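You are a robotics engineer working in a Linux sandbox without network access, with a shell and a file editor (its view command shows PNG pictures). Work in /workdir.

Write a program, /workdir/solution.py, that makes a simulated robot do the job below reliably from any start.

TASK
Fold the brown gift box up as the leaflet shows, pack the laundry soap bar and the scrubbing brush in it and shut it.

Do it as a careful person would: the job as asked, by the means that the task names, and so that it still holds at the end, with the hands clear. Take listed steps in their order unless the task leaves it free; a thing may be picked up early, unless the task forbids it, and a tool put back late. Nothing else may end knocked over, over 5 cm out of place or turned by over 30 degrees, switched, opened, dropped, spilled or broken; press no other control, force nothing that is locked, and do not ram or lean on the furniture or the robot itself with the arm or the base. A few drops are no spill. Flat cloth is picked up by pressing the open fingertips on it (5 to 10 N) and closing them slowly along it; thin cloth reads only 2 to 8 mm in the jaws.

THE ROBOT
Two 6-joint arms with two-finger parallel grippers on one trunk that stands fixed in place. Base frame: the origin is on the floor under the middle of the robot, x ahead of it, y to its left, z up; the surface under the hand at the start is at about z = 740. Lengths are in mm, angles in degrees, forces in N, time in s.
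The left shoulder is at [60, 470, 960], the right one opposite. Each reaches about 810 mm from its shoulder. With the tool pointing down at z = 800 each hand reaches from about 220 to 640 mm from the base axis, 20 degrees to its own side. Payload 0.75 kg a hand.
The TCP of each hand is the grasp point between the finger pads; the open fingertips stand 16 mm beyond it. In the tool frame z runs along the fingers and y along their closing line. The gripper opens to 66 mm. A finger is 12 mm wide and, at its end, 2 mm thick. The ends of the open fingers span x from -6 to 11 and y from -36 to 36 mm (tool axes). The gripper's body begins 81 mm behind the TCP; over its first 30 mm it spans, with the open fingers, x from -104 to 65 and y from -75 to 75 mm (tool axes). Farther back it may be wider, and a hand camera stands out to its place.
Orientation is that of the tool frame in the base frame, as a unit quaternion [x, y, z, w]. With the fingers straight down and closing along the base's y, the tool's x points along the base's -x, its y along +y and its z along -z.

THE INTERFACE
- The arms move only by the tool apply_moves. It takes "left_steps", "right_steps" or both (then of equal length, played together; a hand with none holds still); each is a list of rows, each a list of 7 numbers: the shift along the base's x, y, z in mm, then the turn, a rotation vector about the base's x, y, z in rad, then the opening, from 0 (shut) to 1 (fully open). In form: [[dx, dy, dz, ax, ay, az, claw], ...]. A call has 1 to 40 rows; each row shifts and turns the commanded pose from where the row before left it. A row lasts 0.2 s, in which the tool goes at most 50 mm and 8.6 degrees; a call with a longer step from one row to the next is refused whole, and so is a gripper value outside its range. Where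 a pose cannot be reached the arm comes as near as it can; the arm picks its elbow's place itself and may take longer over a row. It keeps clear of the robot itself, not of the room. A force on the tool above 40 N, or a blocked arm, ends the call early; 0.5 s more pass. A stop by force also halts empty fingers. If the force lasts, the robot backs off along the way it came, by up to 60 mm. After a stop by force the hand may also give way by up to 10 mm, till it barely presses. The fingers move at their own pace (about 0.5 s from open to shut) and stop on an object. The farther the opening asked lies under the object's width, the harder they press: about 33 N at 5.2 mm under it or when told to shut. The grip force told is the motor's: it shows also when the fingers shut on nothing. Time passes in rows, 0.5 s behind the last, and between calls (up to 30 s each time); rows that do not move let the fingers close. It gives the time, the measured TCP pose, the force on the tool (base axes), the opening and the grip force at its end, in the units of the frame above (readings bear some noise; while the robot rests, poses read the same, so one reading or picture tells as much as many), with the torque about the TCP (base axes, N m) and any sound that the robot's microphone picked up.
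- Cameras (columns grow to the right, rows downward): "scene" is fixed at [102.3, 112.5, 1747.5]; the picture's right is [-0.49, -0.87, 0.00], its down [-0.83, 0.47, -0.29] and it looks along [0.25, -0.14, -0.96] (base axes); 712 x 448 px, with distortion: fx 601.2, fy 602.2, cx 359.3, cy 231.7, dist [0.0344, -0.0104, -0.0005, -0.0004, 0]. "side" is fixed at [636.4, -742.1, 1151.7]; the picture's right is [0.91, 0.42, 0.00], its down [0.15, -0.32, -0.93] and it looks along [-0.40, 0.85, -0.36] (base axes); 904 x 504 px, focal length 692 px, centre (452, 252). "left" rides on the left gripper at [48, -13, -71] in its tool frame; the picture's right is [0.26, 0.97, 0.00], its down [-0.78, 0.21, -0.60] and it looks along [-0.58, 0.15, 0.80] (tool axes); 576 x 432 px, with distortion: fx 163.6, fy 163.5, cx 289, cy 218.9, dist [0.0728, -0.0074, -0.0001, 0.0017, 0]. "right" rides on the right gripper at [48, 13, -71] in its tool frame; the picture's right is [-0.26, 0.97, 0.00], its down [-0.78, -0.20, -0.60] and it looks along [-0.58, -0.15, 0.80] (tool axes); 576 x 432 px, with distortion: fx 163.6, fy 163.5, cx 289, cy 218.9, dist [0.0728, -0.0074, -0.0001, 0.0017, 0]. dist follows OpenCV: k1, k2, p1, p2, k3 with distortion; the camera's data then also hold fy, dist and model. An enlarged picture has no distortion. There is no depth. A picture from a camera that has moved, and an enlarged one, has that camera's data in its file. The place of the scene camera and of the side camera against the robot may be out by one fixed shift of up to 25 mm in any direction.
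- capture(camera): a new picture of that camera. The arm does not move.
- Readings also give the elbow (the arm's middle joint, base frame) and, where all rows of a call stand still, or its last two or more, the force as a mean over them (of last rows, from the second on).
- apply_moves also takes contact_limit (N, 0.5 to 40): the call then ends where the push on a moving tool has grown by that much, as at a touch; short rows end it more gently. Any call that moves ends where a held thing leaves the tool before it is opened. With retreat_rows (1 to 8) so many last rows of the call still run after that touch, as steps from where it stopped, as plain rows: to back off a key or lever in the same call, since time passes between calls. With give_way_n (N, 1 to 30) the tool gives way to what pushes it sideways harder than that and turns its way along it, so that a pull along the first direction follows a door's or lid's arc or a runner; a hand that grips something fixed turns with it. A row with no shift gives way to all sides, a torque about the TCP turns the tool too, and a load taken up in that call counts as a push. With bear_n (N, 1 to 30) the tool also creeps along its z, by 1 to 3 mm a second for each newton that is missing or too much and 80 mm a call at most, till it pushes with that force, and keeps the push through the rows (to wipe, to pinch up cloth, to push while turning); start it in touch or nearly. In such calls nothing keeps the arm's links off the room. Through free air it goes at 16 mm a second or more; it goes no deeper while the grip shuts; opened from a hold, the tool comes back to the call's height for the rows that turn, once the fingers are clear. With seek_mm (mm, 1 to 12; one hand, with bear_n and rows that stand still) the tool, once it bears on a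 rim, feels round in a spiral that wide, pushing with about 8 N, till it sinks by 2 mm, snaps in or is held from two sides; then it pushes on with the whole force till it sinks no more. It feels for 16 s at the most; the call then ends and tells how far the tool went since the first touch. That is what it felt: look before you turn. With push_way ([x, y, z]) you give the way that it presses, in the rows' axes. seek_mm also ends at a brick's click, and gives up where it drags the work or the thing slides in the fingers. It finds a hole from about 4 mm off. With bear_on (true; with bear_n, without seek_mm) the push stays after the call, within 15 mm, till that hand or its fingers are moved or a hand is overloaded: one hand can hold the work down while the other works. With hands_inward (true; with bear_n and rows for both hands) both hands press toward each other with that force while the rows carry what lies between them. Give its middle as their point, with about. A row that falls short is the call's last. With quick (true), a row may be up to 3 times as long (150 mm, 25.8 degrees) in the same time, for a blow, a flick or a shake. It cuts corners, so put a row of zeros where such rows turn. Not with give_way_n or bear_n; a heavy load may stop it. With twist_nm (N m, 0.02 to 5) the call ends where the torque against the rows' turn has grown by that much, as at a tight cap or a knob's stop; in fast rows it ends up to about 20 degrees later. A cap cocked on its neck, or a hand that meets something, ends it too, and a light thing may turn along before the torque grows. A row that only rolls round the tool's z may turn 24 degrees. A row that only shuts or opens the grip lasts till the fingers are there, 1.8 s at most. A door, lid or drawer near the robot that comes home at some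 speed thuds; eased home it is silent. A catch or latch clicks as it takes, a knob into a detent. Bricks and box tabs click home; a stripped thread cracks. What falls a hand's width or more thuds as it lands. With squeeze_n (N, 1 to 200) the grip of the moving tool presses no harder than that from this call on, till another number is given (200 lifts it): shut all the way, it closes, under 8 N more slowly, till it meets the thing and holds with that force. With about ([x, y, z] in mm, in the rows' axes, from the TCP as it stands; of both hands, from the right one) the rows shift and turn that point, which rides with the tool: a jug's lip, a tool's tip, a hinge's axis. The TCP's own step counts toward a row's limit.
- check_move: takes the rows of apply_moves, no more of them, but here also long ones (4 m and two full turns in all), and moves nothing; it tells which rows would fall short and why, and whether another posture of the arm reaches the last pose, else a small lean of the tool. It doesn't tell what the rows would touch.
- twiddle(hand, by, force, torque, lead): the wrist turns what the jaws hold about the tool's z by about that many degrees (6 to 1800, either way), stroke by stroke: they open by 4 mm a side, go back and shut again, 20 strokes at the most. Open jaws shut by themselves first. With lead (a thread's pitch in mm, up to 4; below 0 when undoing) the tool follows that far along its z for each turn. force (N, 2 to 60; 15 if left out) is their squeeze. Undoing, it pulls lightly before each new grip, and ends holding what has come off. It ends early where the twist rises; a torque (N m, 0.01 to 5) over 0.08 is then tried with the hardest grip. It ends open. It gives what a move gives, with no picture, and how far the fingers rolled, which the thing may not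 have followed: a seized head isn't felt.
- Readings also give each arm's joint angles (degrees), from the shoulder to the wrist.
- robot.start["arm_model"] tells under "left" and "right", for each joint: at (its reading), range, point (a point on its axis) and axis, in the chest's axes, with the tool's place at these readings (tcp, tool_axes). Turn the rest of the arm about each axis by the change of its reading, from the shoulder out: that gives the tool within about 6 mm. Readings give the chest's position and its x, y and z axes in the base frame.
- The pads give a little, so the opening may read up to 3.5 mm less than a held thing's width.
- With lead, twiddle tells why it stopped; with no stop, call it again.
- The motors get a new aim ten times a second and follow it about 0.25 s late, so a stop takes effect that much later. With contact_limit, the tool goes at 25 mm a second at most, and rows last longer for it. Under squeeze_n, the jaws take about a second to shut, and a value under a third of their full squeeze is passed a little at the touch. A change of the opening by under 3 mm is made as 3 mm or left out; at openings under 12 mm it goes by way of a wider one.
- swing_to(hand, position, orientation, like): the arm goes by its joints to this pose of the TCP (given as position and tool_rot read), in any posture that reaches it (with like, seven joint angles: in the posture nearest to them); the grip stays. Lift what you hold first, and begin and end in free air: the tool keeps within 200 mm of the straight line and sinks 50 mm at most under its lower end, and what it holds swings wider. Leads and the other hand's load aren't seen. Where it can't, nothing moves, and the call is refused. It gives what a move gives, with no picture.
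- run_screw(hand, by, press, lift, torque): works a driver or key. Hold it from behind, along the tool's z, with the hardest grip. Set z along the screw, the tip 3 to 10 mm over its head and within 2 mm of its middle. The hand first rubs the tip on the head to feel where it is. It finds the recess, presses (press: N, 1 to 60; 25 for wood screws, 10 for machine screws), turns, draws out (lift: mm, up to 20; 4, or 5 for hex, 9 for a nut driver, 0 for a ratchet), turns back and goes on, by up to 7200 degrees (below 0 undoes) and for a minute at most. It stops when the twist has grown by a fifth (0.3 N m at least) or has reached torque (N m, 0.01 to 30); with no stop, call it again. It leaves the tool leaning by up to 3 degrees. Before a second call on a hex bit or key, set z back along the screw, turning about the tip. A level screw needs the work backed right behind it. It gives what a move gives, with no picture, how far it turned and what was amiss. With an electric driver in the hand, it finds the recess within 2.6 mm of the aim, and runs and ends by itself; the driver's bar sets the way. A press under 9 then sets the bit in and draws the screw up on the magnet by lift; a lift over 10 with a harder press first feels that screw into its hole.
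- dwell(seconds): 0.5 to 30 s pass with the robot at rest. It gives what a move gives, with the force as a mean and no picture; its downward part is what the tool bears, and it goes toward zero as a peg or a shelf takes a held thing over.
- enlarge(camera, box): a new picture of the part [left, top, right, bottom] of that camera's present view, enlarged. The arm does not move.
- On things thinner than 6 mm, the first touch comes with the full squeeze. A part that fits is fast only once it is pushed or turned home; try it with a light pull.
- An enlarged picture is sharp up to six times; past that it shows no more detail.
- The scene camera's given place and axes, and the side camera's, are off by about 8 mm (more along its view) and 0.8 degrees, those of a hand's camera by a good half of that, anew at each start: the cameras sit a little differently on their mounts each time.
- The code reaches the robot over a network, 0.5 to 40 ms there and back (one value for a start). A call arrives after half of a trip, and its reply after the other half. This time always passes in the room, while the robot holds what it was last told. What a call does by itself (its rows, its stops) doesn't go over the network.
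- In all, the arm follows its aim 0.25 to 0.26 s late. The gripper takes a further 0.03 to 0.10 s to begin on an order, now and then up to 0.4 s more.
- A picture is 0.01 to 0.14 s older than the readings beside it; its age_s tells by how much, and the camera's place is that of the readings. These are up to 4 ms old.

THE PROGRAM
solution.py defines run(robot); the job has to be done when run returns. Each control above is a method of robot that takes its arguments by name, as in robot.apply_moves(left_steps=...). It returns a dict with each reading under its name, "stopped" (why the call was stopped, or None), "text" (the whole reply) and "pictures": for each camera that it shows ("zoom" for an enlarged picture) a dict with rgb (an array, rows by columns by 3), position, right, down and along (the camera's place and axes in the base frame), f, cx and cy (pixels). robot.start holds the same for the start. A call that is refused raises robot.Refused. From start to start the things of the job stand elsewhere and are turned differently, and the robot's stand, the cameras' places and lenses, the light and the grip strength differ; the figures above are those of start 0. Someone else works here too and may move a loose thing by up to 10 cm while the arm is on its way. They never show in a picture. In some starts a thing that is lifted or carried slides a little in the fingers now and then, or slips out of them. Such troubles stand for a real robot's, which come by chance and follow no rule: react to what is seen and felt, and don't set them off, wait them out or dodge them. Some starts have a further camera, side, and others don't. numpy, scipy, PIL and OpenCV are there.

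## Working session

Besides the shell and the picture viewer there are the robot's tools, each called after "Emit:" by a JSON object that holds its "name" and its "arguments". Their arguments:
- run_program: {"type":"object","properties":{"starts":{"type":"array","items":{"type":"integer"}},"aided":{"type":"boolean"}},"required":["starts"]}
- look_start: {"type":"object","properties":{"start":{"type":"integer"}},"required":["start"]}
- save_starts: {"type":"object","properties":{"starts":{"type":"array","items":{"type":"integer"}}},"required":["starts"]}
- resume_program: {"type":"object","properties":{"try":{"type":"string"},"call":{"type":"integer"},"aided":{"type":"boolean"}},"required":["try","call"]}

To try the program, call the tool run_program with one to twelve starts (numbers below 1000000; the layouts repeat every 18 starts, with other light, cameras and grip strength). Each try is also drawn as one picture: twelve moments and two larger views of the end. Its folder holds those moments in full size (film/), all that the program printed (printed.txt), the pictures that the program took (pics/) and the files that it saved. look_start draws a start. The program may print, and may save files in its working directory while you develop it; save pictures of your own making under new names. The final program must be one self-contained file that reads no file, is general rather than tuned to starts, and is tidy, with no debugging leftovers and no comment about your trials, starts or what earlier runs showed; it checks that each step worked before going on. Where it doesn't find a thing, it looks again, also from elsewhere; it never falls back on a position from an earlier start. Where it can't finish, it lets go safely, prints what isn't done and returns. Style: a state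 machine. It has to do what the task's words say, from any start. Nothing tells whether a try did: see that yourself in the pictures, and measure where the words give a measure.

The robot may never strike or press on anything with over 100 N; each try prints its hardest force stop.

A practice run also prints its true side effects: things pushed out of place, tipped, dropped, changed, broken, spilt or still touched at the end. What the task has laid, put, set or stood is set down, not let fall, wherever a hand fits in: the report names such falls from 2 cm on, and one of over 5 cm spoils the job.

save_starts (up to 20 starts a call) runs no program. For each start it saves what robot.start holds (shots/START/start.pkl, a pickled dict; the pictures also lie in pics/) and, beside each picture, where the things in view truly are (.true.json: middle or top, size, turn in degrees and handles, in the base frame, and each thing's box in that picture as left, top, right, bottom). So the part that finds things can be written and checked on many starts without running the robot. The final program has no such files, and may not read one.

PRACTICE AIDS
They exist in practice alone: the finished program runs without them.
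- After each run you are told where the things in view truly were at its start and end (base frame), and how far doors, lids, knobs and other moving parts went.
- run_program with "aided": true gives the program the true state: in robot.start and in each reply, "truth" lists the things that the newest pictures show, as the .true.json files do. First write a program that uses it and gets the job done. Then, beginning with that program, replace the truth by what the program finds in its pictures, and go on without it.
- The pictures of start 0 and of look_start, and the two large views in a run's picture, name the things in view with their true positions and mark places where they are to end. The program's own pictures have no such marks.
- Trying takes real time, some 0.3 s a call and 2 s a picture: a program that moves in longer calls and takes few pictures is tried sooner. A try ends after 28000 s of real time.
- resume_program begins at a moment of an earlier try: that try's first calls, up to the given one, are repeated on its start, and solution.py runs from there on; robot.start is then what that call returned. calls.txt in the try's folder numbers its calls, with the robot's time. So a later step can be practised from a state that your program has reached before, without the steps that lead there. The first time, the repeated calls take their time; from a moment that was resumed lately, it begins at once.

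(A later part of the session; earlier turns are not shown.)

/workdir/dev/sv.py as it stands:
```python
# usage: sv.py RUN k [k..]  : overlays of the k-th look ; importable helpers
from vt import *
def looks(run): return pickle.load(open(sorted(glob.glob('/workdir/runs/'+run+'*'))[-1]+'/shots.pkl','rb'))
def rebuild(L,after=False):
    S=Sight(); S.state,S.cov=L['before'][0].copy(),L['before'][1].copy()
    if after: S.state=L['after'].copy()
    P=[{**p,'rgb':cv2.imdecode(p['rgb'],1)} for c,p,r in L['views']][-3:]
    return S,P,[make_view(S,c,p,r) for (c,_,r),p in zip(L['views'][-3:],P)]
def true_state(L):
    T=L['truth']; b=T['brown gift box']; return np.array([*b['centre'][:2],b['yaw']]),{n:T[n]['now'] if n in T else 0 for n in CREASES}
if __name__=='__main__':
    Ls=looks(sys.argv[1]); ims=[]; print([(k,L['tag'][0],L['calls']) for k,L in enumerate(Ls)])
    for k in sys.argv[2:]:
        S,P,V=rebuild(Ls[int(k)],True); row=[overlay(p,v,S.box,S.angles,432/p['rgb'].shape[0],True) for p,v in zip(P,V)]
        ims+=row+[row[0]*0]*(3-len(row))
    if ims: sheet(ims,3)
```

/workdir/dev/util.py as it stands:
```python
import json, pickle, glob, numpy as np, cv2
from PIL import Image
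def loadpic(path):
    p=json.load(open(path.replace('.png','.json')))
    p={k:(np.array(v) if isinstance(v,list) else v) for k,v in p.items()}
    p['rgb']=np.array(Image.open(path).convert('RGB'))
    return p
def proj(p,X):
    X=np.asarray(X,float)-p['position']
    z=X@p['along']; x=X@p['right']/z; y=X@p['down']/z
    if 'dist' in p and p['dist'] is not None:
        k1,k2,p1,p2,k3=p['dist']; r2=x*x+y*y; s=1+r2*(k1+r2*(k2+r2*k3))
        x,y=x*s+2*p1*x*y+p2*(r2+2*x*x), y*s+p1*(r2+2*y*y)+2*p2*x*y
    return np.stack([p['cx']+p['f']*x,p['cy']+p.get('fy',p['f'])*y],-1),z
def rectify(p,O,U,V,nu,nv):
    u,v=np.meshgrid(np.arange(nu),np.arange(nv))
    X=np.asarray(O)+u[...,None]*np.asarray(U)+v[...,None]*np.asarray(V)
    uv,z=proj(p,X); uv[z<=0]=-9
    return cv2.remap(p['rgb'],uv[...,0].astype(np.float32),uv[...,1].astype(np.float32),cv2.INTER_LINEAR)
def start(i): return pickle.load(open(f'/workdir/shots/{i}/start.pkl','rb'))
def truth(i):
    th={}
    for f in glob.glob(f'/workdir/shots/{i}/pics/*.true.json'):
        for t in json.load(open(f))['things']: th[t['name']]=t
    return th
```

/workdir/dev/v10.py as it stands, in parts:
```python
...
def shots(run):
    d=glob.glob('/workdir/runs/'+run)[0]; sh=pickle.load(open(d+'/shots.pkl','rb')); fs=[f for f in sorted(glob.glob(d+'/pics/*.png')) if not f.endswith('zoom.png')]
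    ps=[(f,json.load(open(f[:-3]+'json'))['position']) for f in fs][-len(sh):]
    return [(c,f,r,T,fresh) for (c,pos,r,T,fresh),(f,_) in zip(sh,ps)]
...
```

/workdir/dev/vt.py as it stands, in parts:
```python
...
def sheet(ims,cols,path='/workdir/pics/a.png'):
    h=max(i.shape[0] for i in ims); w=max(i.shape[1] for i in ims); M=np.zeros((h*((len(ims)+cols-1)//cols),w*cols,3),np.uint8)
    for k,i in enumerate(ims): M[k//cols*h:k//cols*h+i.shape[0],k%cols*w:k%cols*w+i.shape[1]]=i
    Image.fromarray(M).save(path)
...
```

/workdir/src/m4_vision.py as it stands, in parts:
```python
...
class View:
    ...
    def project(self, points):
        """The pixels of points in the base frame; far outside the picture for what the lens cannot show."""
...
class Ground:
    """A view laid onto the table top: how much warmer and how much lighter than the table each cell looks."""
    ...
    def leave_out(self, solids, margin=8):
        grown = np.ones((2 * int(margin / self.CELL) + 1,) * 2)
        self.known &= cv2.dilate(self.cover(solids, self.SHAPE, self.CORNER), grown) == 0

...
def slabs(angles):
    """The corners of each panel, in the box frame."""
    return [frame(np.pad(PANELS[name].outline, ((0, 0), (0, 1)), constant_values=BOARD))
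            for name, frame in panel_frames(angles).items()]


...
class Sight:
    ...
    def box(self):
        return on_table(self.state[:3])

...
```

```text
truly, parts that move: brown gift box back wall turns from 90 (shut) to 0 (open) degrees: -0 at the start, -0 to -0 on the way, -0 at the end; brown gift box lid turns from 90 (shut) to 0 (open) degrees: -0 at the start, -0 to -0 on the way, -0 at the end; brown gift box left back ear turns from 90 (shut) to 0 (open) degrees: 0 at the start, 0 to 0 on the way, 0 at the end; brown gift box right back ear turns from 90 (shut) to 0 (open) degrees: 0 at the start, 0 to 0 on the way, 0 at the end; brown gift box left side turns from 90 (shut) to 0 (open) degrees: 0 at the start, 0 to 0 on the way, 0 at the end; brown gift box right side turns from 90 (shut) to 0 (open) degrees: -0 at the start, -0 to -0 on the way, -0 at the end; brown gift box left lid wing turns from 90 (shut) to 0 (open) degrees: 0 at the start, 0 to 0 on the way, 0 at the end; brown gift box right lid wing turns from 90 (shut) to 0 (open) degrees: 0 at the start, 0 to 0 on the way, 0 at the end

start 13: the program ran to its end; ended at 5 s after 4 calls; force stops 0; side effects: none; picture: runs/067_start13/film.png
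truly, at the start (base frame, mm): brown gift box middle [284.0, 198.0, 741.0], turned -167.0 degrees; laundry soap bar middle [520.0, -171.0, 754.0], turned -135.0 degrees; brown gift box inside top [284.0, 196.0, 743.0], turned -167.0 degrees; scrubbing brush middle [571.0, 114.0, 755.0], turned 113.0 degrees; brown gift box lid middle [330.0, -2.0, 741.0], turned to -0.0 degrees (shut 90.0, open 0.0); brown gift box lid flap middle [351.0, -95.0, 741.0], turned to 0.0 degrees (shut 90.0, open 0.0); brown gift box left lid wing middle [437.0, 19.0, 741.0], turned to 0.0 degrees (shut 90.0, open 0.0); brown gift box right lid wing middle [225.0, -30.0, 741.0], turned to 0.0 degrees (shut 90.0, open 0.0); brown gift box back wall middle [307.0, 95.0, 741.0], turned to -0.0 degrees (shut 90.0, open 0.0); brown gift box left side middle [401.0, 225.0, 741.0], turned to -0.0 degrees (shut 90.0, open 0.0); brown gift box left front ear middle [377.0, 325.0, 741.0], turned to -0.0 degrees (shut 90.0, open 0.0); brown gift box front wall middle [260.0, 300.0, 741.0], turned to -0.0 degrees (shut 90.0, open 0.0); brown gift box wall top middle [253.0, 331.0, 741.0], turned to -0.0 degrees (shut 90.0, open 0.0); brown gift box left back ear middle [424.0, 125.0, 741.0], turned to 0.0 degrees (shut 90.0, open 0.0); brown gift box inner wall middle [246.0, 362.0, 741.0], turned to -0.0 degrees (shut 90.0, open 0.0); brown gift box right back ear middle [190.0, 71.0, 741.0], turned to 0.0 degrees (shut 90.0, open 0.0)
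truly, at the end (base frame, mm): brown gift box middle [284.0, 198.0, 741.0], turned -167.0 degrees; laundry soap bar middle [520.0, -171.0, 754.0], turned -135.0 degrees; brown gift box inside top [284.0, 196.0, 743.0], turned -167.0 degrees; scrubbing brush middle [571.0, 114.0, 755.0], turned 113.0 degrees; brown gift box right lid wing middle [225.0, -30.0, 741.0], turned to 0.0 degrees (shut 90.0, open 0.0); brown gift box lid flap middle [351.0, -95.0, 741.0], turned to 0.0 degrees (shut 90.0, open 0.0); brown gift box lid middle [330.0, -2.0, 741.0], turned to -0.0 degrees (shut 90.0, open 0.0); brown gift box right back ear middle [190.0, 71.0, 741.0], turned to 0.0 degrees (shut 90.0, open 0.0); brown gift box back wall middle [307.0, 95.0, 741.0], turned to -0.0 degrees (shut 90.0, open 0.0); brown gift box front wall middle [260.0, 300.0, 741.0], turned to -0.0 degrees (shut 90.0, open 0.0); brown gift box wall top middle [253.0, 331.0, 741.0], turned to -0.0 degrees (shut 90.0, open 0.0); brown gift box left lid wing middle [437.0, 19.0, 741.0], turned to 0.0 degrees (shut 90.0, open 0.0); brown gift box right side middle [166.0, 171.0, 741.0], turned to -0.0 degrees (shut 90.0, open 0.0); brown gift box inner wall middle [246.0, 362.0, 741.0], turned to -0.0 degrees (shut 90.0, open 0.0); brown gift box left front ear middle [377.0, 325.0, 741.0], turned to -0.0 degrees (shut 90.0, open 0.0); brown gift box left side middle [401.0, 225.0, 741.0], turned to -0.0 degrees (shut 90.0, open 0.0)
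truly, parts that move: brown gift box lid turns from 90 (shut) to 0 (open) degrees: -0 at the start, -0 to -0 on the way, -0 at the end; brown gift box lid flap turns from 90 (shut) to 0 (open) degrees: 0 at the start, 0 to 0 on the way, 0 at the end; brown gift box left lid wing turns from 90 (shut) to 0 (open) degrees: 0 at the start, 0 to 0 on the way, 0 at the end; brown gift box right lid wing turns from 90 (shut) to 0 (open) degrees: 0 at the start, 0 to 0 on the way, 0 at the end; brown gift box back wall turns from 90 (shut) to 0 (open) degrees: -0 at the start, -0 to -0 on the way, -0 at the end; brown gift box left side turns from 90 (shut) to 0 (open) degrees: -0 at the start, -0 to -0 on the way, -0 at the end; brown gift box left front ear turns from 90 (shut) to 0 (open) degrees: -0 at the start, -0 to -0 on the way, -0 at the end; brown gift box front wall turns from 90 (shut) to 0 (open) degrees: -0 at the start, -0 to -0 on the way, -0 at the end

start 14: the program ran to its end; ended at 6 s after 4 calls; force stops 0; side effects: none; picture: runs/067_start14/film.png
truly, at the start (base frame, mm): brown gift box middle [313.0, 175.0, 741.0], turned 18.0 degrees; laundry soap bar middle [611.0, -104.0, 754.0], turned 79.0 degrees; brown gift box inside top [313.0, 177.0, 743.0], turned 18.0 degrees; scrubbing brush middle [538.0, 77.0, 755.0], turned 39.0 degrees; brown gift box right side middle [428.0, 212.0, 741.0], turned to -0.0 degrees (shut 90.0, open 0.0); brown gift box back wall middle [281.0, 275.0, 741.0], turned to -0.0 degrees (shut 90.0, open 0.0); brown gift box right back ear middle [396.0, 310.0, 741.0], turned to 0.0 degrees (shut 90.0, open 0.0); brown gift box front wall middle [346.0, 75.0, 741.0], turned to -0.0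 degrees (shut 90.0, open 0.0); brown gift box right front ear middle [459.0, 115.0, 741.0], turned to -0.0 degrees (shut 90.0, open 0.0); brown gift box left side middle [199.0, 138.0, 741.0], turned to 0.0 degrees (shut 90.0, open 0.0); brown gift box lid middle [250.0, 371.0, 741.0], turned to 0.0 degrees (shut 90.0, open 0.0); brown gift box wall top middle [356.0, 45.0, 741.0], turned to -0.0 degrees (shut 90.0, open 0.0); brown gift box right lid wing middle [352.0, 407.0, 741.0], turned to 0.0 degrees (shut 90.0, open 0.0); brown gift box left back ear middle [167.0, 236.0, 741.0], turned to 0.0 degrees (shut 90.0, open 0.0); brown gift box inner wall middle [365.0, 15.0, 741.0], turned to -0.0 degrees (shut 90.0, open 0.0); brown gift box left front ear middle [231.0, 41.0, 741.0], turned to -0.0 degrees (shut 90.0, open 0.0)
truly, at the end (base frame, mm): brown gift box middle [313.0, 175.0, 741.0], turned 18.0 degrees; laundry soap bar middle [611.0, -104.0, 754.0], turned 79.0 degrees; brown gift box inside top [313.0, 177.0, 743.0], turned 18.0 degrees; scrubbing brush middle [538.0, 77.0, 755.0], turned 39.0 degrees; brown gift box left front ear middle [231.0, 41.0, 741.0], turned to -0.0 degrees (shut 90.0, open 0.0); brown gift box inner wall middle [365.0, 15.0, 741.0], turned to -0.0 degrees (shut 90.0, open 0.0); brown gift box wall top middle [356.0, 45.0, 741.0], turned to -0.0 degrees (shut 90.0, open 0.0); brown gift box front wall middle [346.0, 75.0, 741.0], turned to -0.0 degrees (shut 90.0, open 0.0); brown gift box left side middle [199.0, 138.0, 741.0], turned to 0.0 degrees (shut 90.0, open 0.0); brown gift box back wall middle [281.0, 275.0, 741.0], turned to -0.0 degrees (shut 90.0, open 0.0); brown gift box left back ear middle [167.0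, 236.0, 741.0], turned to 0.0 degrees (shut 90.0, open 0.0); brown gift box lid middle [250.0, 371.0, 741.0], turned to 0.0 degrees (shut 90.0, open 0.0); brown gift box left lid wing middle [145.0, 340.0, 741.0], turned to 0.0 degrees (shut 90.0, open 0.0); brown gift box right front ear middle [459.0, 115.0, 741.0], turned to -0.0 degrees (shut 90.0, open 0.0); brown gift box right back ear middle [396.0, 310.0, 741.0], turned to 0.0 degrees (shut 90.0, open 0.0); brown gift box right lid wing middle [352.0, 407.0, 741.0], turned to 0.0 degrees (shut 90.0, open 0.0)
truly, parts that move: brown gift box right side turns from 90 (shut) to 0 (open) degrees: -0 at the start, -0 to -0 on the way, -0 at the end; brown gift box back wall turns from 90 (shut) to 0 (open) degrees: -0 at the start, -0 to -0 on the way, -0 at the end; brown gift box right back ear turns from 90 (shut) to 0 (open) degrees: 0 at the start, 0 to 0 on the way, 0 at the end; brown gift box front wall turns from 90 (shut) to 0 (open) degrees: -0 at the start, -0 to -0 on the way, -0 at the end; brown gift box right front ear turns from 90 (shut) to 0 (open) degrees: -0 at the start, -0 to -0 on the way, -0 at the end; brown gift box left side turns from 90 (shut) to 0 (open) degrees: 0 at the start, 0 to 0 on the way, 0 at the end; brown gift box lid turns from 90 (shut) to 0 (open) degrees: 0 at the start, 0 to 0 on the way, 0 at the end; brown gift box wall top turns from 90 (shut) to 0 (open) degrees: -0 at the start, -0 to -0 on the way, -0 at the end

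start 17: the program ran to its end; ended at 6 s after 4 calls; force stops 0; side effects: none; picture: runs/067_start17/film.png
truly, at the start (base frame, mm): brown gift box middle [349.0, 199.0, 741.0], turned 74.0 degrees; laundry soap bar middle [448.0, -23.0, 754.0], turned -142.0 degrees; brown gift box inside top [348.0, 199.0, 743.0], turned 74.0 degrees; scrubbing brush middle [604.0, -97.0, 755.0], turned -167.0 degrees; brown gift box right side middle [383.0, 314.0, 741.0], turned to -0.0 degrees (shut 90.0, open 0.0); brown gift box back wall middle [248.0, 228.0, 741.0], turned to -0.0 degrees (shut 90.0, open 0.0); brown gift box right back ear middle [284.0, 342.0, 741.0], turned to 0.0 degrees (shut 90.0, open 0.0); brown gift box front wall middle [451.0, 169.0, 741.0], turned to -0.0 degrees (shut 90.0, open 0.0); brown gift box right front ear middle [481.0, 285.0, 741.0], turned to -0.0 degrees (shut 90.0, open 0.0); brown gift box left side middle [316.0, 83.0, 741.0], turned to 0.0 degrees (shut 90.0, open 0.0); brown gift box wall top middle [481.0, 161.0, 741.0], turned to -0.0 degrees (shut 90.0, open 0.0); brown gift box left back ear middle [218.0, 112.0, 741.0], turned to 0.0 degrees (shut 90.0, open 0.0); brown gift box lid middle [152.0, 256.0, 741.0], turned to -0.0 degrees (shut 90.0, open 0.0); brown gift box right lid wing middle [179.0, 361.0, 741.0], turned to 0.0 degrees (shut 90.0, open 0.0); brown gift box inner wall middle [511.0, 152.0, 741.0], turned to -0.0 degrees (shut 90.0, open 0.0); brown gift box left front ear middle [415.0, 55.0, 741.0], turned to -0.0 degrees (shut 90.0, open 0.0)
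truly, at the end (base frame, mm): brown gift box middle [349.0, 199.0, 741.0], turned 74.0 degrees; laundry soap bar middle [448.0, -23.0, 754.0], turned -142.0 degrees; brown gift box inside top [348.0, 199.0, 743.0], turned 74.0 degrees; scrubbing brush middle [604.0, -97.0, 755.0], turned -167.0 degrees; brown gift box left back ear middle [218.0, 112.0, 741.0], turned to 0.0 degrees (shut 90.0, open 0.0); brown gift box left side middle [316.0, 83.0, 741.0], turned to 0.0 degrees (shut 90.0, open 0.0); brown gift box left lid wing middle [119.0, 152.0, 741.0], turned to 0.0 degrees (shut 90.0, open 0.0); brown gift box left front ear middle [415.0, 55.0, 741.0], turned to -0.0 degrees (shut 90.0, open 0.0); brown gift box back wall middle [248.0, 228.0, 741.0], turned to -0.0 degrees (shut 90.0, open 0.0); brown gift box right back ear middle [284.0, 342.0, 741.0], turned to 0.0 degrees (shut 90.0, open 0.0); brown gift box lid middle [152.0, 256.0, 741.0], turned to -0.0 degrees (shut 90.0, open 0.0); brown gift box right lid wing middle [179.0, 361.0, 741.0], turned to 0.0 degrees (shut 90.0, open 0.0); brown gift box right side middle [383.0, 314.0, 741.0], turned to -0.0 degrees (shut 90.0, open 0.0); brown gift box lid flap middle [61.0, 282.0, 741.0], turned to 0.0 degrees (shut 90.0, open 0.0)
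truly, parts that move: brown gift box right side turns from 90 (shut) to 0 (open) degrees: -0 at the start, -0 to -0 on the way, -0 at the end; brown gift box back wall turns from 90 (shut) to 0 (open) degrees: -0 at the start, -0 to -0 on the way, -0 at the end; brown gift box right back ear turns from 90 (shut) to 0 (open) degrees: 0 at the start, 0 to 0 on the way, 0 at the end; brown gift box front wall turns from 90 (shut) to 0 (open) degrees: -0 at the start, -0 to -0 on the way, -0 at the end; brown gift box right front ear turns from 90 (shut) to 0 (open) degrees: -0 at the start, -0 to -0 on the way, -0 at the end; brown gift box left side turns from 90 (shut) to 0 (open) degrees: 0 at the start, 0 to 0 on the way, 0 at the end; brown gift box wall top turns from 90 (shut) to 0 (open) degrees: -0 at the start, -0 to -0 on the way, -0 at the end; brown gift box left back ear turns from 90 (shut) to 0 (open) degrees: 0 at the start, 0 to 0 on the way, 0 at the end

start 5: the program ran to its end; ended at 4 s after 4 calls; force stops 0; side effects: none; picture: runs/067_start5/film.png
truly, at the start (base frame, mm): brown gift box middle [468.0, -27.0, 741.0], turned -5.0 degrees; laundry soap bar middle [328.0, -262.0, 754.0], turned -50.0 degrees; brown gift box inside top [468.0, -25.0, 743.0], turned -5.0 degrees; scrubbing brush middle [510.0, -340.0, 755.0], turned 28.0 degrees; brown gift box left side middle [348.0, -17.0, 741.0], turned to 0.0 degrees (shut 90.0, open 0.0); brown gift box left back ear middle [357.0, 85.0, 741.0], turned to 0.0 degrees (shut 90.0, open 0.0); brown gift box left front ear middle [339.0, -119.0, 741.0], turned to -0.0 degrees (shut 90.0, open 0.0); brown gift box back wall middle [477.0, 78.0, 741.0], turned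 to -0.0 degrees (shut 90.0, open 0.0); brown gift box front wall middle [459.0, -132.0, 741.0], turned to -0.0 degrees (shut 90.0, open 0.0); brown gift box left lid wing middle [377.0, 190.0, 741.0], turned to 0.0 degrees (shut 90.0, open 0.0); brown gift box wall top middle [456.0, -164.0, 741.0], turned to -0.0 degrees (shut 90.0, open 0.0); brown gift box lid middle [485.0, 177.0, 741.0], turned to 0.0 degrees (shut 90.0, open 0.0); brown gift box inner wall middle [453.0, -195.0, 741.0], turned to -0.0 degrees (shut 90.0, open 0.0); brown gift box right side middle [587.0, -37.0, 741.0], turned to -0.0 degrees (shut 90.0, open 0.0); brown gift box right back ear middle [596.0, 65.0, 741.0], turned to 0.0 degrees (shut 90.0, open 0.0); brown gift box right front ear middle [578.0, -140.0, 741.0], turned to -0.0 degrees (shut 90.0, open 0.0)
truly, at the end (base frame, mm): brown gift box middle [468.0, -27.0, 741.0], turned -5.0 degrees; laundry soap bar middle [328.0, -262.0, 754.0], turned -50.0 degrees; brown gift box inside top [468.0, -25.0, 743.0], turned -5.0 degrees; scrubbing brush middle [510.0, -340.0, 755.0], turned 28.0 degrees; brown gift box left front ear middle [339.0, -119.0, 741.0], turned to -0.0 degrees (shut 90.0, open 0.0); brown gift box left lid wing middle [377.0, 190.0, 741.0], turned to 0.0 degrees (shut 90.0, open 0.0); brown gift box inner wall middle [453.0, -195.0, 741.0], turned to -0.0 degrees (shut 90.0, open 0.0); brown gift box wall top middle [456.0, -164.0, 741.0], turned to -0.0 degrees (shut 90.0, open 0.0); brown gift box left back ear middle [357.0, 85.0, 741.0], turned to 0.0 degrees (shut 90.0, open 0.0); brown gift box front wall middle [459.0, -132.0, 741.0], turned to -0.0 degrees (shut 90.0, open 0.0); brown gift box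 left side middle [348.0, -17.0, 741.0], turned to 0.0 degrees (shut 90.0, open 0.0); brown gift box lid middle [485.0, 177.0, 741.0], turned to 0.0 degrees (shut 90.0, open 0.0); brown gift box lid flap middle [493.0, 272.0, 741.0], turned to 0.0 degrees (shut 90.0, open 0.0); brown gift box back wall middle [477.0, 78.0, 741.0], turned to -0.0 degrees (shut 90.0, open 0.0); brown gift box right front ear middle [578.0, -140.0, 741.0], turned to -0.0 degrees (shut 90.0, open 0.0); brown gift box right lid wing middle [594.0, 171.0, 741.0], turned to 0.0 degrees (shut 90.0, open 0.0)
truly, parts that move: brown gift box left side turns from 90 (shut) to 0 (open) degrees: 0 at the start, 0 to 0 on the way, 0 at the end; brown gift box left back ear turns from 90 (shut) to 0 (open) degrees: 0 at the start, 0 to 0 on the way, 0 at the end; brown gift box left front ear turns from 90 (shut) to 0 (open) degrees: -0 at the start, -0 to -0 on the way, -0 at the end; brown gift box back wall turns from 90 (shut) to 0 (open) degrees: -0 at the start, -0 to -0 on the way, -0 at the end; brown gift box front wall turns from 90 (shut) to 0 (open) degrees: -0 at the start, -0 to -0 on the way, -0 at the end; brown gift box left lid wing turns from 90 (shut) to 0 (open) degrees: 0 at the start, 0 to 0 on the way, 0 at the end; brown gift box wall top turns from 90 (shut) to 0 (open) degrees: -0 at the start, -0 to -0 on the way, -0 at the end; brown gift box lid turns from 90 (shut) to 0 (open) degrees: 0 at the start, 0 to 0 on the way, 0 at the end

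start 31: the program ran to its end; ended at 5 s after 4 calls; force stops 0; side effects: none; picture: runs/067_start31/film.png
truly, at the start (base frame, mm): brown gift box middle [284.0, 198.0, 741.0], turned -167.0 degrees; laundry soap bar middle [520.0, -171.0, 754.0], turned -135.0 degrees; brown gift box inside top [284.0, 196.0, 743.0], turned -167.0 degrees; scrubbing brush middle [571.0, 114.0, 755.0], turned 113.0 degrees; leaflet middle [595.0, 404.0, 873.0], turned -49.0 degrees; brown gift box left front ear middle [377.0, 325.0, 741.0], turned to -0.0 degrees (shut 90.0, open 0.0); brown gift box left side middle [401.0, 225.0, 741.0], turned to -0.0 degrees (shut 90.0, open 0.0); brown gift box right lid wing middle [225.0, -30.0, 741.0], turned to 0.0 degrees (shut 90.0, open 0.0); brown gift box lid middle [330.0, -2.0, 741.0], turned to -0.0 degrees (shut 90.0, open 0.0); brown gift box lid flap middle [351.0, -95.0, 741.0], turned to 0.0 degrees (shut 90.0, open 0.0); brown gift box front wall middle [260.0, 300.0, 741.0], turned to -0.0 degrees (shut 90.0, open 0.0); brown gift box wall top middle [253.0, 331.0, 741.0], turned to -0.0 degrees (shut 90.0, open 0.0); brown gift box left back ear middle [424.0, 125.0, 741.0], turned to 0.0 degrees (shut 90.0, open 0.0); brown gift box inner wall middle [246.0, 362.0, 741.0], turned to -0.0 degrees (shut 90.0, open 0.0); brown gift box back wall middle [307.0, 95.0, 741.0], turned to -0.0 degrees (shut 90.0, open 0.0); brown gift box right back ear middle [190.0, 71.0, 741.0], turned to 0.0 degrees (shut 90.0, open 0.0)
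truly, at the end (base frame, mm): brown gift box middle [284.0, 198.0, 741.0], turned -167.0 degrees; laundry soap bar middle [520.0, -171.0, 754.0], turned -135.0 degrees; brown gift box inside top [284.0, 196.0, 743.0], turned -167.0 degrees; scrubbing brush middle [571.0, 114.0, 755.0], turned 113.0 degrees; brown gift box right lid wing middle [225.0, -30.0, 741.0], turned to 0.0 degrees (shut 90.0, open 0.0); brown gift box lid flap middle [351.0, -95.0, 741.0], turned to 0.0 degrees (shut 90.0, open 0.0); brown gift box lid middle [330.0, -2.0, 741.0], turned to -0.0 degrees (shut 90.0, open 0.0); brown gift box right back ear middle [190.0, 71.0, 741.0], turned to 0.0 degrees (shut 90.0, open 0.0); brown gift box back wall middle [307.0, 95.0, 741.0], turned to -0.0 degrees (shut 90.0, open 0.0); brown gift box front wall middle [260.0, 300.0, 741.0], turned to -0.0 degrees (shut 90.0, open 0.0); brown gift box wall top middle [253.0, 331.0, 741.0], turned to -0.0 degrees (shut 90.0, open 0.0); brown gift box right front ear middle [144.0, 271.0, 741.0], turned to -0.0 degrees (shut 90.0, open 0.0); brown gift box left lid wing middle [437.0, 19.0, 741.0], turned to 0.0 degrees (shut 90.0, open 0.0); brown gift box right side middle [166.0, 171.0, 741.0], turned to -0.0 degrees (shut 90.0, open 0.0); brown gift box inner wall middle [246.0, 362.0, 741.0], turned to -0.0 degrees (shut 90.0, open 0.0); brown gift box left front ear middle [377.0, 325.0, 741.0], turned to -0.0 degrees (shut 90.0, open 0.0)
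truly, parts that move: brown gift box left front ear turns from 90 (shut) to 0 (open) degrees: -0 at the start, -0 to -0 on the way, -0 at the end; brown gift box left side turns from 90 (shut) to 0 (open) degrees: -0 at the start, -0 to -0 on the way, -0 at the end; brown gift box right lid wing turns from 90 (shut) to 0 (open) degrees: 0 at the start, 0 to 0 on the way, 0 at the end; brown gift box lid turns from 90 (shut) to 0 (open) degrees: -0 at the start, -0 to -0 on the way, -0 at the end; brown gift box lid flap turns from 90 (shut) to 0 (open) degrees: 0 at the start, 0 to 0 on the way, 0 at the end; brown gift box front wall turns from 90 (shut) to 0 (open) degrees: -0 at the start, -0 to -0 on the way, -0 at the end; brown gift box wall top turns from 90 (shut) to 0 (open) degrees: -0 at the start, -0 to -0 on the way, -0 at the end; brown gift box left back ear turns from 90 (shut) to 0 (open) degrees: 0 at the start, 0 to 0 on the way, 0 at the end

start 22: the program ran to its end; ended at 4 s after 4 calls; force stops 0; side effects: none; picture: runs/067_start22/film.png
truly, at the start (base frame, mm): brown gift box middle [490.0, 21.0, 741.0], turned 4.0 degrees; laundry soap bar middle [438.0, -277.0, 754.0], turned -160.0 degrees; brown gift box inside top [490.0, 23.0, 743.0], turned 4.0 degrees; scrubbing brush middle [594.0, -252.0, 755.0], turned 152.0 degrees; brown gift box left back ear middle [363.0, 115.0, 741.0], turned to 0.0 degrees (shut 90.0, open 0.0); brown gift box left side middle [370.0, 13.0, 741.0], turned to 0.0 degrees (shut 90.0, open 0.0); brown gift box left lid wing middle [367.0, 222.0, 741.0], turned to 0.0 degrees (shut 90.0, open 0.0); brown gift box back wall middle [483.0, 126.0, 741.0], turned to -0.0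 degrees (shut 90.0, open 0.0); brown gift box left front ear middle [378.0, -90.0, 741.0], turned to -0.0 degrees (shut 90.0, open 0.0); brown gift box inner wall middle [502.0, -147.0, 741.0], turned to -0.0 degrees (shut 90.0, open 0.0); brown gift box wall top middle [500.0, -116.0, 741.0], turned to -0.0 degrees (shut 90.0, open 0.0); brown gift box lid middle [476.0, 226.0, 741.0], turned to 0.0 degrees (shut 90.0, open 0.0); brown gift box front wall middle [498.0, -84.0, 741.0], turned to -0.0 degrees (shut 90.0, open 0.0); brown gift box lid flap middle [469.0, 321.0, 741.0], turned to 0.0 degrees (shut 90.0, open 0.0); brown gift box right back ear middle [603.0, 132.0, 741.0], turned to 0.0 degrees (shut 90.0, open 0.0); brown gift box right side middle [610.0, 29.0, 741.0], turned to -0.0 degrees (shut 90.0, open 0.0)
truly, at the end (base frame, mm): brown gift box middle [490.0, 21.0, 741.0], turned 4.0 degrees; laundry soap bar middle [438.0, -277.0, 754.0], turned -160.0 degrees; brown gift box inside top [490.0, 23.0, 743.0], turned 4.0 degrees; scrubbing brush middle [594.0, -252.0, 755.0], turned 152.0 degrees; brown gift box left front ear middle [378.0, -90.0, 741.0], turned to -0.0 degrees (shut 90.0, open 0.0); brown gift box left lid wing middle [367.0, 222.0, 741.0], turned to 0.0 degrees (shut 90.0, open 0.0); brown gift box left back ear middle [363.0, 115.0, 741.0], turned to 0.0 degrees (shut 90.0, open 0.0); brown gift box left side middle [370.0, 13.0, 741.0], turned to 0.0 degrees (shut 90.0, open 0.0); brown gift box inner wall middle [502.0, -147.0, 741.0], turned to -0.0 degrees (shut 90.0, open 0.0); brown gift box wall top middle [500.0, -116.0, 741.0], turned to -0.0 degrees (shut 90.0, open 0.0); brown gift box front wall middle [498.0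, -84.0, 741.0], turned to -0.0 degrees (shut 90.0, open 0.0); brown gift box lid middle [476.0, 226.0, 741.0], turned to 0.0 degrees (shut 90.0, open 0.0); brown gift box lid flap middle [469.0, 321.0, 741.0], turned to 0.0 degrees (shut 90.0, open 0.0); brown gift box back wall middle [483.0, 126.0, 741.0], turned to -0.0 degrees (shut 90.0, open 0.0); brown gift box right lid wing middle [584.0, 237.0, 741.0], turned to 0.0 degrees (shut 90.0, open 0.0); brown gift box right front ear middle [617.0, -73.0, 741.0], turned to -0.0 degrees (shut 90.0, open 0.0)
truly, parts that move: brown gift box left back ear turns from 90 (shut) to 0 (open) degrees: 0 at the start, 0 to 0 on the way, 0 at the end; brown gift box left side turns from 90 (shut) to 0 (open) degrees: 0 at the start, 0 to 0 on the way, 0 at the end; brown gift box left lid wing turns from 90 (shut) to 0 (open) degrees: 0 at the start, 0 to 0 on the way, 0 at the end; brown gift box back wall turns from 90 (shut) to 0 (open) degrees: -0 at the start, -0 to -0 on the way, -0 at the end; brown gift box left front ear turns from 90 (shut) to 0 (open) degrees: -0 at the start, -0 to -0 on the way, -0 at the end; brown gift box inner wall turns from 90 (shut) to 0 (open) degrees: -0 at the start, -0 to -0 on the way, -0 at the end; brown gift box wall top turns from 90 (shut) to 0 (open) degrees: -0 at the start, -0 to -0 on the way, -0 at the end; brown gift box lid turns from 90 (shut) to 0 (open) degrees: 0 at the start, 0 to 0 on the way, 0 at the end

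start 25: the program ran to its end; ended at 5 s after 4 calls; force stops 0; side effects: none; picture: runs/067_start25/film.png
truly, at the start (base frame, mm): brown gift box middle [450.0, 24.0, 741.0], turned -2.0 degrees; laundry soap bar middle [411.0, -309.0, 754.0], turned -38.0 degrees; brown gift box inside top [450.0, 26.0, 743.0], turned -2.0 degrees; scrubbing brush middle [617.0, -281.0, 755.0], turned -100.0 degrees; brown gift box left side middle [330.0, 28.0, 741.0], turned to 0.0 degrees (shut 90.0, open 0.0); brown gift box left back ear middle [333.0, 130.0, 741.0], turned to 0.0 degrees (shut 90.0, open 0.0); brown gift box left front ear middle [326.0, -75.0, 741.0], turned to -0.0 degrees (shut 90.0, open 0.0); brown gift box back wall middle [453.0, 129.0, 741.0], turned to -0.0 degrees (shut 90.0, open 0.0); brown gift box inner wall middle [444.0, -145.0, 741.0], turned to -0.0 degrees (shut 90.0, open 0.0); brown gift box front wall middle [446.0, -81.0, 741.0], turned to -0.0 degrees (shut 90.0, open 0.0); brown gift box wall top middle [445.0, -113.0, 741.0], turned to -0.0 degrees (shut 90.0, open 0.0); brown gift box left lid wing middle [348.0, 236.0, 741.0], turned to 0.0 degrees (shut 90.0, open 0.0); brown gift box lid middle [456.0, 229.0, 741.0], turned to 0.0 degrees (shut 90.0, open 0.0); brown gift box right side middle [570.0, 20.0, 741.0], turned to -0.0 degrees (shut 90.0, open 0.0); brown gift box right back ear middle [573.0, 123.0, 741.0], turned to 0.0 degrees (shut 90.0, open 0.0); brown gift box right front ear middle [566.0, -83.0, 741.0], turned to -0.0 degrees (shut 90.0, open 0.0)
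truly, at the end (base frame, mm): brown gift box middle [450.0, 24.0, 741.0], turned -2.0 degrees; laundry soap bar middle [411.0, -309.0, 754.0], turned -38.0 degrees; brown gift box inside top [450.0, 26.0, 743.0], turned -2.0 degrees; scrubbing brush middle [617.0, -281.0, 755.0], turned -100.0 degrees; brown gift box left front ear middle [326.0, -75.0, 741.0], turned to -0.0 degrees (shut 90.0, open 0.0); brown gift box inner wall middle [444.0, -145.0, 741.0], turned to -0.0 degrees (shut 90.0, open 0.0); brown gift box wall top middle [445.0, -113.0, 741.0], turned to -0.0 degrees (shut 90.0, open 0.0); brown gift box left lid wing middle [348.0, 236.0, 741.0], turned to 0.0 degrees (shut 90.0, open 0.0); brown gift box front wall middle [446.0, -81.0, 741.0], turned to -0.0 degrees (shut 90.0, open 0.0); brown gift box left back ear middle [333.0, 130.0, 741.0], turned to 0.0 degrees (shut 90.0, open 0.0); brown gift box left side middle [330.0, 28.0, 741.0], turned to 0.0 degrees (shut 90.0, open 0.0); brown gift box lid middle [456.0, 229.0, 741.0], turned to 0.0 degrees (shut 90.0, open 0.0); brown gift box lid flap middle [460.0, 324.0, 741.0], turned to 0.0 degrees (shut 90.0, open 0.0); brown gift box back wall middle [453.0, 129.0, 741.0], turned to -0.0 degrees (shut 90.0, open 0.0); brown gift box right front ear middle [566.0, -83.0, 741.0], turned to -0.0 degrees (shut 90.0, open 0.0); brown gift box right lid wing middle [565.0, 229.0, 741.0], turned to 0.0 degrees (shut 90.0, open 0.0)
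truly, parts that move: brown gift box left side turns from 90 (shut) to 0 (open) degrees: 0 at the start, 0 to 0 on the way, 0 at the end; brown gift box left back ear turns from 90 (shut) to 0 (open) degrees: 0 at the start, 0 to 0 on the way, 0 at the end; brown gift box left front ear turns from 90 (shut) to 0 (open) degrees: -0 at the start, -0 to -0 on the way, -0 at the end; brown gift box back wall turns from 90 (shut) to 0 (open) degrees: -0 at the start, -0 to -0 on the way, -0 at the end; brown gift box inner wall turns from 90 (shut) to 0 (open) degrees: -0 at the start, -0 to -0 on the way, -0 at the end; brown gift box front wall turns from 90 (shut) to 0 (open) degrees: -0 at the start, -0 to -0 on the way, -0 at the end; brown gift box wall top turns from 90 (shut) to 0 (open) degrees: -0 at the start, -0 to -0 on the way, -0 at the end; brown gift box left lid wing turns from 90 (shut) to 0 (open) degrees: 0 at the start, 0 to 0 on the way, 0 at the end

start 6: the program ran to its end; ended at 5 s after 4 calls; force stops 0; side effects: none; picture: runs/067_start6/film.png
truly, at the start (base frame, mm): brown gift box middle [366.0, 19.0, 741.0], turned -17.0 degrees; laundry soap bar middle [292.0, -232.0, 754.0], turned 177.0 degrees; brown gift box inside top [367.0, 21.0, 743.0], turned -17.0 degrees; scrubbing brush middle [474.0, -276.0, 755.0], turned -43.0 degrees; brown gift box back wall middle [397.0, 120.0, 741.0], turned to -0.0 degrees (shut 90.0, open 0.0); brown gift box left side middle [251.0, 54.0, 741.0], turned to 0.0 degrees (shut 90.0, open 0.0); brown gift box left back ear middle [281.0, 152.0, 741.0], turned to 0.0 degrees (shut 90.0, open 0.0); brown gift box front wall middle [335.0, -81.0, 741.0], turned to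 -0.0 degrees (shut 90.0, open 0.0); brown gift box right side middle [481.0, -16.0, 741.0], turned to -0.0 degrees (shut 90.0, open 0.0); brown gift box left front ear middle [221.0, -44.0, 741.0], turned to -0.0 degrees (shut 90.0, open 0.0); brown gift box lid middle [426.0, 216.0, 741.0], turned to 0.0 degrees (shut 90.0, open 0.0); brown gift box right back ear middle [511.0, 82.0, 741.0], turned to 0.0 degrees (shut 90.0, open 0.0); brown gift box left lid wing middle [323.0, 251.0, 741.0], turned to 0.0 degrees (shut 90.0, open 0.0); brown gift box wall top middle [326.0, -112.0, 741.0], turned to -0.0 degrees (shut 90.0, open 0.0); brown gift box inner wall middle [317.0, -142.0, 741.0], turned to -0.0 degrees (shut 90.0, open 0.0); brown gift box right front ear middle [451.0, -114.0, 741.0], turned to -0.0 degrees (shut 90.0, open 0.0)
truly, at the end (base frame, mm): brown gift box middle [366.0, 19.0, 741.0], turned -17.0 degrees; laundry soap bar middle [292.0, -232.0, 754.0], turned 177.0 degrees; brown gift box inside top [367.0, 21.0, 743.0], turned -17.0 degrees; scrubbing brush middle [474.0, -276.0, 755.0], turned -43.0 degrees; brown gift box inner wall middle [317.0, -142.0, 741.0], turned to -0.0 degrees (shut 90.0, open 0.0); brown gift box wall top middle [326.0, -112.0, 741.0], turned to -0.0 degrees (shut 90.0, open 0.0); brown gift box left front ear middle [221.0, -44.0, 741.0], turned to -0.0 degrees (shut 90.0, open 0.0); brown gift box front wall middle [335.0, -81.0, 741.0], turned to -0.0 degrees (shut 90.0, open 0.0); brown gift box left back ear middle [281.0, 152.0, 741.0], turned to 0.0 degrees (shut 90.0, open 0.0); brown gift box left lid wing middle [323.0, 251.0, 741.0], turned to 0.0 degrees (shut 90.0, open 0.0); brown gift box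 right front ear middle [451.0, -114.0, 741.0], turned to -0.0 degrees (shut 90.0, open 0.0); brown gift box left side middle [251.0, 54.0, 741.0], turned to 0.0 degrees (shut 90.0, open 0.0); brown gift box lid middle [426.0, 216.0, 741.0], turned to 0.0 degrees (shut 90.0, open 0.0); brown gift box back wall middle [397.0, 120.0, 741.0], turned to -0.0 degrees (shut 90.0, open 0.0); brown gift box lid flap middle [454.0, 307.0, 741.0], turned to 0.0 degrees (shut 90.0, open 0.0); brown gift box right side middle [481.0, -16.0, 741.0], turned to -0.0 degrees (shut 90.0, open 0.0)
truly, parts that move: brown gift box back wall turns from 90 (shut) to 0 (open) degrees: -0 at the start, -0 to -0 on the way, -0 at the end; brown gift box left side turns from 90 (shut) to 0 (open) degrees: 0 at the start, 0 to 0 on the way, 0 at the end; brown gift box left back ear turns from 90 (shut) to 0 (open) degrees: 0 at the start, 0 to 0 on the way, 0 at the end; brown gift box front wall turns from 90 (shut) to 0 (open) degrees: -0 at the start, -0 to -0 on the way, -0 at the end; brown gift box right side turns from 90 (shut) to 0 (open) degrees: -0 at the start, -0 to -0 on the way, -0 at the end; brown gift box left front ear turns from 90 (shut) to 0 (open) degrees: -0 at the start, -0 to -0 on the way, -0 at the end; brown gift box lid turns from 90 (shut) to 0 (open) degrees: 0 at the start, 0 to 0 on the way, 0 at the end; brown gift box right back ear turns from 90 (shut) to 0 (open) degrees: 0 at the start, 0 to 0 on the way, 0 at the end

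start 8: the program ran to its end; ended at 4 s after 4 calls; force stops 0; side effects: none; picture: runs/067_start8/film.png
truly, at the start (base frame, mm): brown gift box middle [372.0, -11.0, 741.0], turned -12.0 degrees; laundry soap bar middle [309.0, -364.0, 754.0], turned -177.0 degrees; brown gift box inside top [372.0, -9.0, 743.0], turned -12.0 degrees; scrubbing brush middle [487.0, -254.0, 755.0], turned -123.0 degrees; brown gift box left side middle [254.0, 15.0, 741.0], turned to 0.0 degrees (shut 90.0, open 0.0); brown gift box left front ear middle [233.0, -86.0, 741.0], turned to -0.0 degrees (shut 90.0, open 0.0); brown gift box left back ear middle [276.0, 115.0, 741.0], turned to 0.0 degrees (shut 90.0, open 0.0); brown gift box front wall middle [350.0, -114.0, 741.0], turned to -0.0 degrees (shut 90.0, open 0.0); brown gift box back wall middle [394.0, 92.0, 741.0], turned to -0.0 degrees (shut 90.0, open 0.0); brown gift box wall top middle [343.0, -145.0, 741.0], turned to -0.0 degrees (shut 90.0, open 0.0); brown gift box inner wall middle [337.0, -175.0, 741.0], turned to -0.0 degrees (shut 90.0, open 0.0); brown gift box right side middle [489.0, -36.0, 741.0], turned to -0.0 degrees (shut 90.0, open 0.0); brown gift box left lid wing middle [309.0, 216.0, 741.0], turned to 0.0 degrees (shut 90.0, open 0.0); brown gift box right front ear middle [468.0, -136.0, 741.0], turned to -0.0 degrees (shut 90.0, open 0.0); brown gift box lid middle [415.0, 190.0, 741.0], turned to 0.0 degrees (shut 90.0, open 0.0); brown gift box right back ear middle [511.0, 65.0, 741.0], turned to 0.0 degrees (shut 90.0, open 0.0)
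truly, at the end (base frame, mm): brown gift box middle [372.0, -11.0, 741.0], turned -12.0 degrees; laundry soap bar middle [309.0, -364.0, 754.0], turned -177.0 degrees; brown gift box inside top [372.0, -9.0, 743.0], turned -12.0 degrees; scrubbing brush middle [487.0, -254.0, 755.0], turned -123.0 degrees; brown gift box inner wall middle [337.0, -175.0, 741.0], turned to -0.0 degrees (shut 90.0, open 0.0); brown gift box left front ear middle [233.0, -86.0, 741.0], turned to -0.0 degrees (shut 90.0, open 0.0); brown gift box wall top middle [343.0, -145.0, 741.0], turned to -0.0 degrees (shut 90.0, open 0.0); brown gift box left lid wing middle [309.0, 216.0, 741.0], turned to 0.0 degrees (shut 90.0, open 0.0); brown gift box front wall middle [350.0, -114.0, 741.0], turned to -0.0 degrees (shut 90.0, open 0.0); brown gift box left back ear middle [276.0, 115.0, 741.0], turned to 0.0 degrees (shut 90.0, open 0.0); brown gift box lid middle [415.0, 190.0, 741.0], turned to 0.0 degrees (shut 90.0, open 0.0); brown gift box left side middle [254.0, 15.0, 741.0], turned to 0.0 degrees (shut 90.0, open 0.0); brown gift box back wall middle [394.0, 92.0, 741.0], turned to -0.0 degrees (shut 90.0, open 0.0); brown gift box lid flap middle [435.0, 283.0, 741.0], turned to 0.0 degrees (shut 90.0, open 0.0); brown gift box right front ear middle [468.0, -136.0, 741.0], turned to -0.0 degrees (shut 90.0, open 0.0); brown gift box right side middle [489.0, -36.0, 741.0], turned to -0.0 degrees (shut 90.0, open 0.0)
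truly, parts that move: brown gift box left side turns from 90 (shut) to 0 (open) degrees: 0 at the start, 0 to 0 on the way, 0 at the end; brown gift box left front ear turns from 90 (shut) to 0 (open) degrees: -0 at the start, -0 to -0 on the way, -0 at the end; brown gift box left back ear turns from 90 (shut) to 0 (open) degrees: 0 at the start, 0 to 0 on the way, 0 at the end; brown gift box front wall turns from 90 (shut) to 0 (open) degrees: -0 at the start, -0 to -0 on the way, -0 at the end; brown gift box back wall turns from 90 (shut) to 0 (open) degrees: -0 at the start, -0 to -0 on the way, -0 at the end; brown gift box wall top turns from 90 (shut) to 0 (open) degrees: -0 at the start, -0 to -0 on the way, -0 at the end; brown gift box inner wall turns from 90 (shut) to 0 (open) degrees: -0 at the start, -0 to -0 on the way, -0 at the end; brown gift box right side turns from 90 (shut) to 0 (open) degrees: -0 at the start, -0 to -0 on the way, -0 at the end
```

```bash
cd /workdir; for d in runs/067_*; do echo "$(basename $d): $(grep -v '^ *$' $d/printed.txt | grep -v '^END' | sed 's/ p bar.*|/ |/' | tr '\n' ' ' | tr -s ' ' | cut -c1-330)"; done
```

```text
067_start1:  edge 102,113,48 leaflet 512,416,42 done t=4 #4 (353,105,32) | err 3,0,0 edge 119,124,46 leaflet 508,420,38 soap bar 492,-140,99 brush 600,-108,123 The box is folded, packed and shut. 
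067_start13:  edge 250,35,8 leaflet 528,344,42 done t=5 #4 (284,198,-167) | err -1,-1,-0 edge 219,15,4 leaflet 532,352,38 soap bar 520,-172,42 brush 576,112,120 The box is folded, packed and shut. 
067_start14:  edge 132,128,44 leaflet 400,480,44 done t=6 #4 (313,175,18) | err -1,0,0 edge 117,121,46 leaflet 400,484,46 brush 536,72,36 soap bar 612,-104,78 The box is folded, packed and shut. 
067_start17:  edge 119,124,46 leaflet 424,516,48 done t=6 #4 (349,199,74) | err -9,6,1 edge 122,127,46 leaflet 428,516,48 soap bar 440,-16,36 brush 600,-88,9 The box is folded, packed and shut. 
067_start2:  edge 129,125,44 leaflet 528,436,46 done t=5 #4 (441,229,59) | err 9,-0,0 edge 125,129,46 leaflet 520,432,46 brush 440,-28,72 soap bar 604,-76,165 The box is folded, packed and shut. 
067_start22:  edge 328,0,0 leaflet 744,212,-6 done t=4 #4 (490,21,4) | err 0,-0,0 edge 328,0,0 leaflet 748,212,-6 soap bar 440,-276,21 brush 596,-256,150 The box is folded, packed and shut. 
067_start25:  edge 288,0,0 leaflet 792,128,-2 done t=4 #4 (450,24,-2) | err 7,1,0 edge 284,0,0 leaflet 788,132,-4 soap bar 416,-308,138 brush 624,-284,90 The box is folded, packed and shut. 
067_start31:  edge 219,23,6 leaflet 520,348,42 done t=5 #4 (284,198,-167) | err -5,1,0 edge 49,73,56 leaflet 520,360,38 soap bar 520,-168,48 brush 572,120,114 The box is folded, packed and shut. 
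067_start5:  edge 160,0,0 leaflet 692,144,0 done t=4 #4 (468,-27,-5) | err 15,6,1 edge 176,0,0 leaflet 688,140,0 soap bar 344,-256,126 brush 528,-340,27 The box is folded, packed and shut. 
067_start6:  edge 192,0,0 leaflet 628,92,-6 done t=5 #4 (366,19,-17) | err 6,2,0 edge 188,0,0 leaflet 632,88,0 soap bar 616,-84,84 brush 484,-280,138 The box is folded, packed and shut. 
067_start8:  edge 184,0,0 leaflet 652,-44,-4 done t=4 #4 (372,-11,-12) | err 0,-2,-1 edge 184,0,0 leaflet 660,-36,-2 soap bar 308,-368,0 brush 488,-260,54 The box is folded, packed and shut. 
067_start9:  edge 128,132,46 leaflet 616,312,22 done t=6 #4 (405,123,78) | err 3,6,-0 edge 122,127,46 leaflet 608,280,32 soap bar 572,-104,90 brush 700,-172,123 The box is folded, packed and shut. 
```

```bash
cd /workdir && cat > dev/g1.py <<'EOF'
# usage: g1.py RUNDIR.. : ground maps of the first wide survey
from vt import *
from sv import rebuild
def load(d,k=0):
    L=pickle.load(open(glob.glob('/workdir/runs/'+d)[0]+'/shots.pkl','rb'))[k]
    S,P,V=rebuild(L,True); G=[Ground(v) for v in V]
    for g in G: g.leave_out([S.box(c) for c in slabs(S.angles)])
    return L,S,P,V,G
def top(p,v,g):
    px=np.float32(v.project(np.dstack([g.cells,np.full(g.SHAPE,740.)])))
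    im=cv2.remap(p['rgb'],px[...,0],px[...,1],cv2.INTER_LINEAR); im[~g.known]//=3
    return im[::-1,::-1]
def heat(a,k):
    im=np.uint8(np.clip(np.dstack([128+a*400,128+0*a,128-a*400]),0,255)); im[~k]=0; return im[::-1,::-1]
if __name__=='__main__':
    ims=[]
    for d in sys.argv[1:]:
        L,S,P,V,G=load(d)
        ims+=[top(p,v,g) for p,v,g in zip(P,V,G)]
        n=sum(g.known*1. for g in G); ims.append(heat(sum(g.warmth*g.known for g in G)/np.maximum(n,1),n>0))
    sheet(ims,4)
EOF
cd dev && timeout 200 python3 g1.py 067_start13 067_start31 067_start5 067_start6
```

```text
(no output)
```

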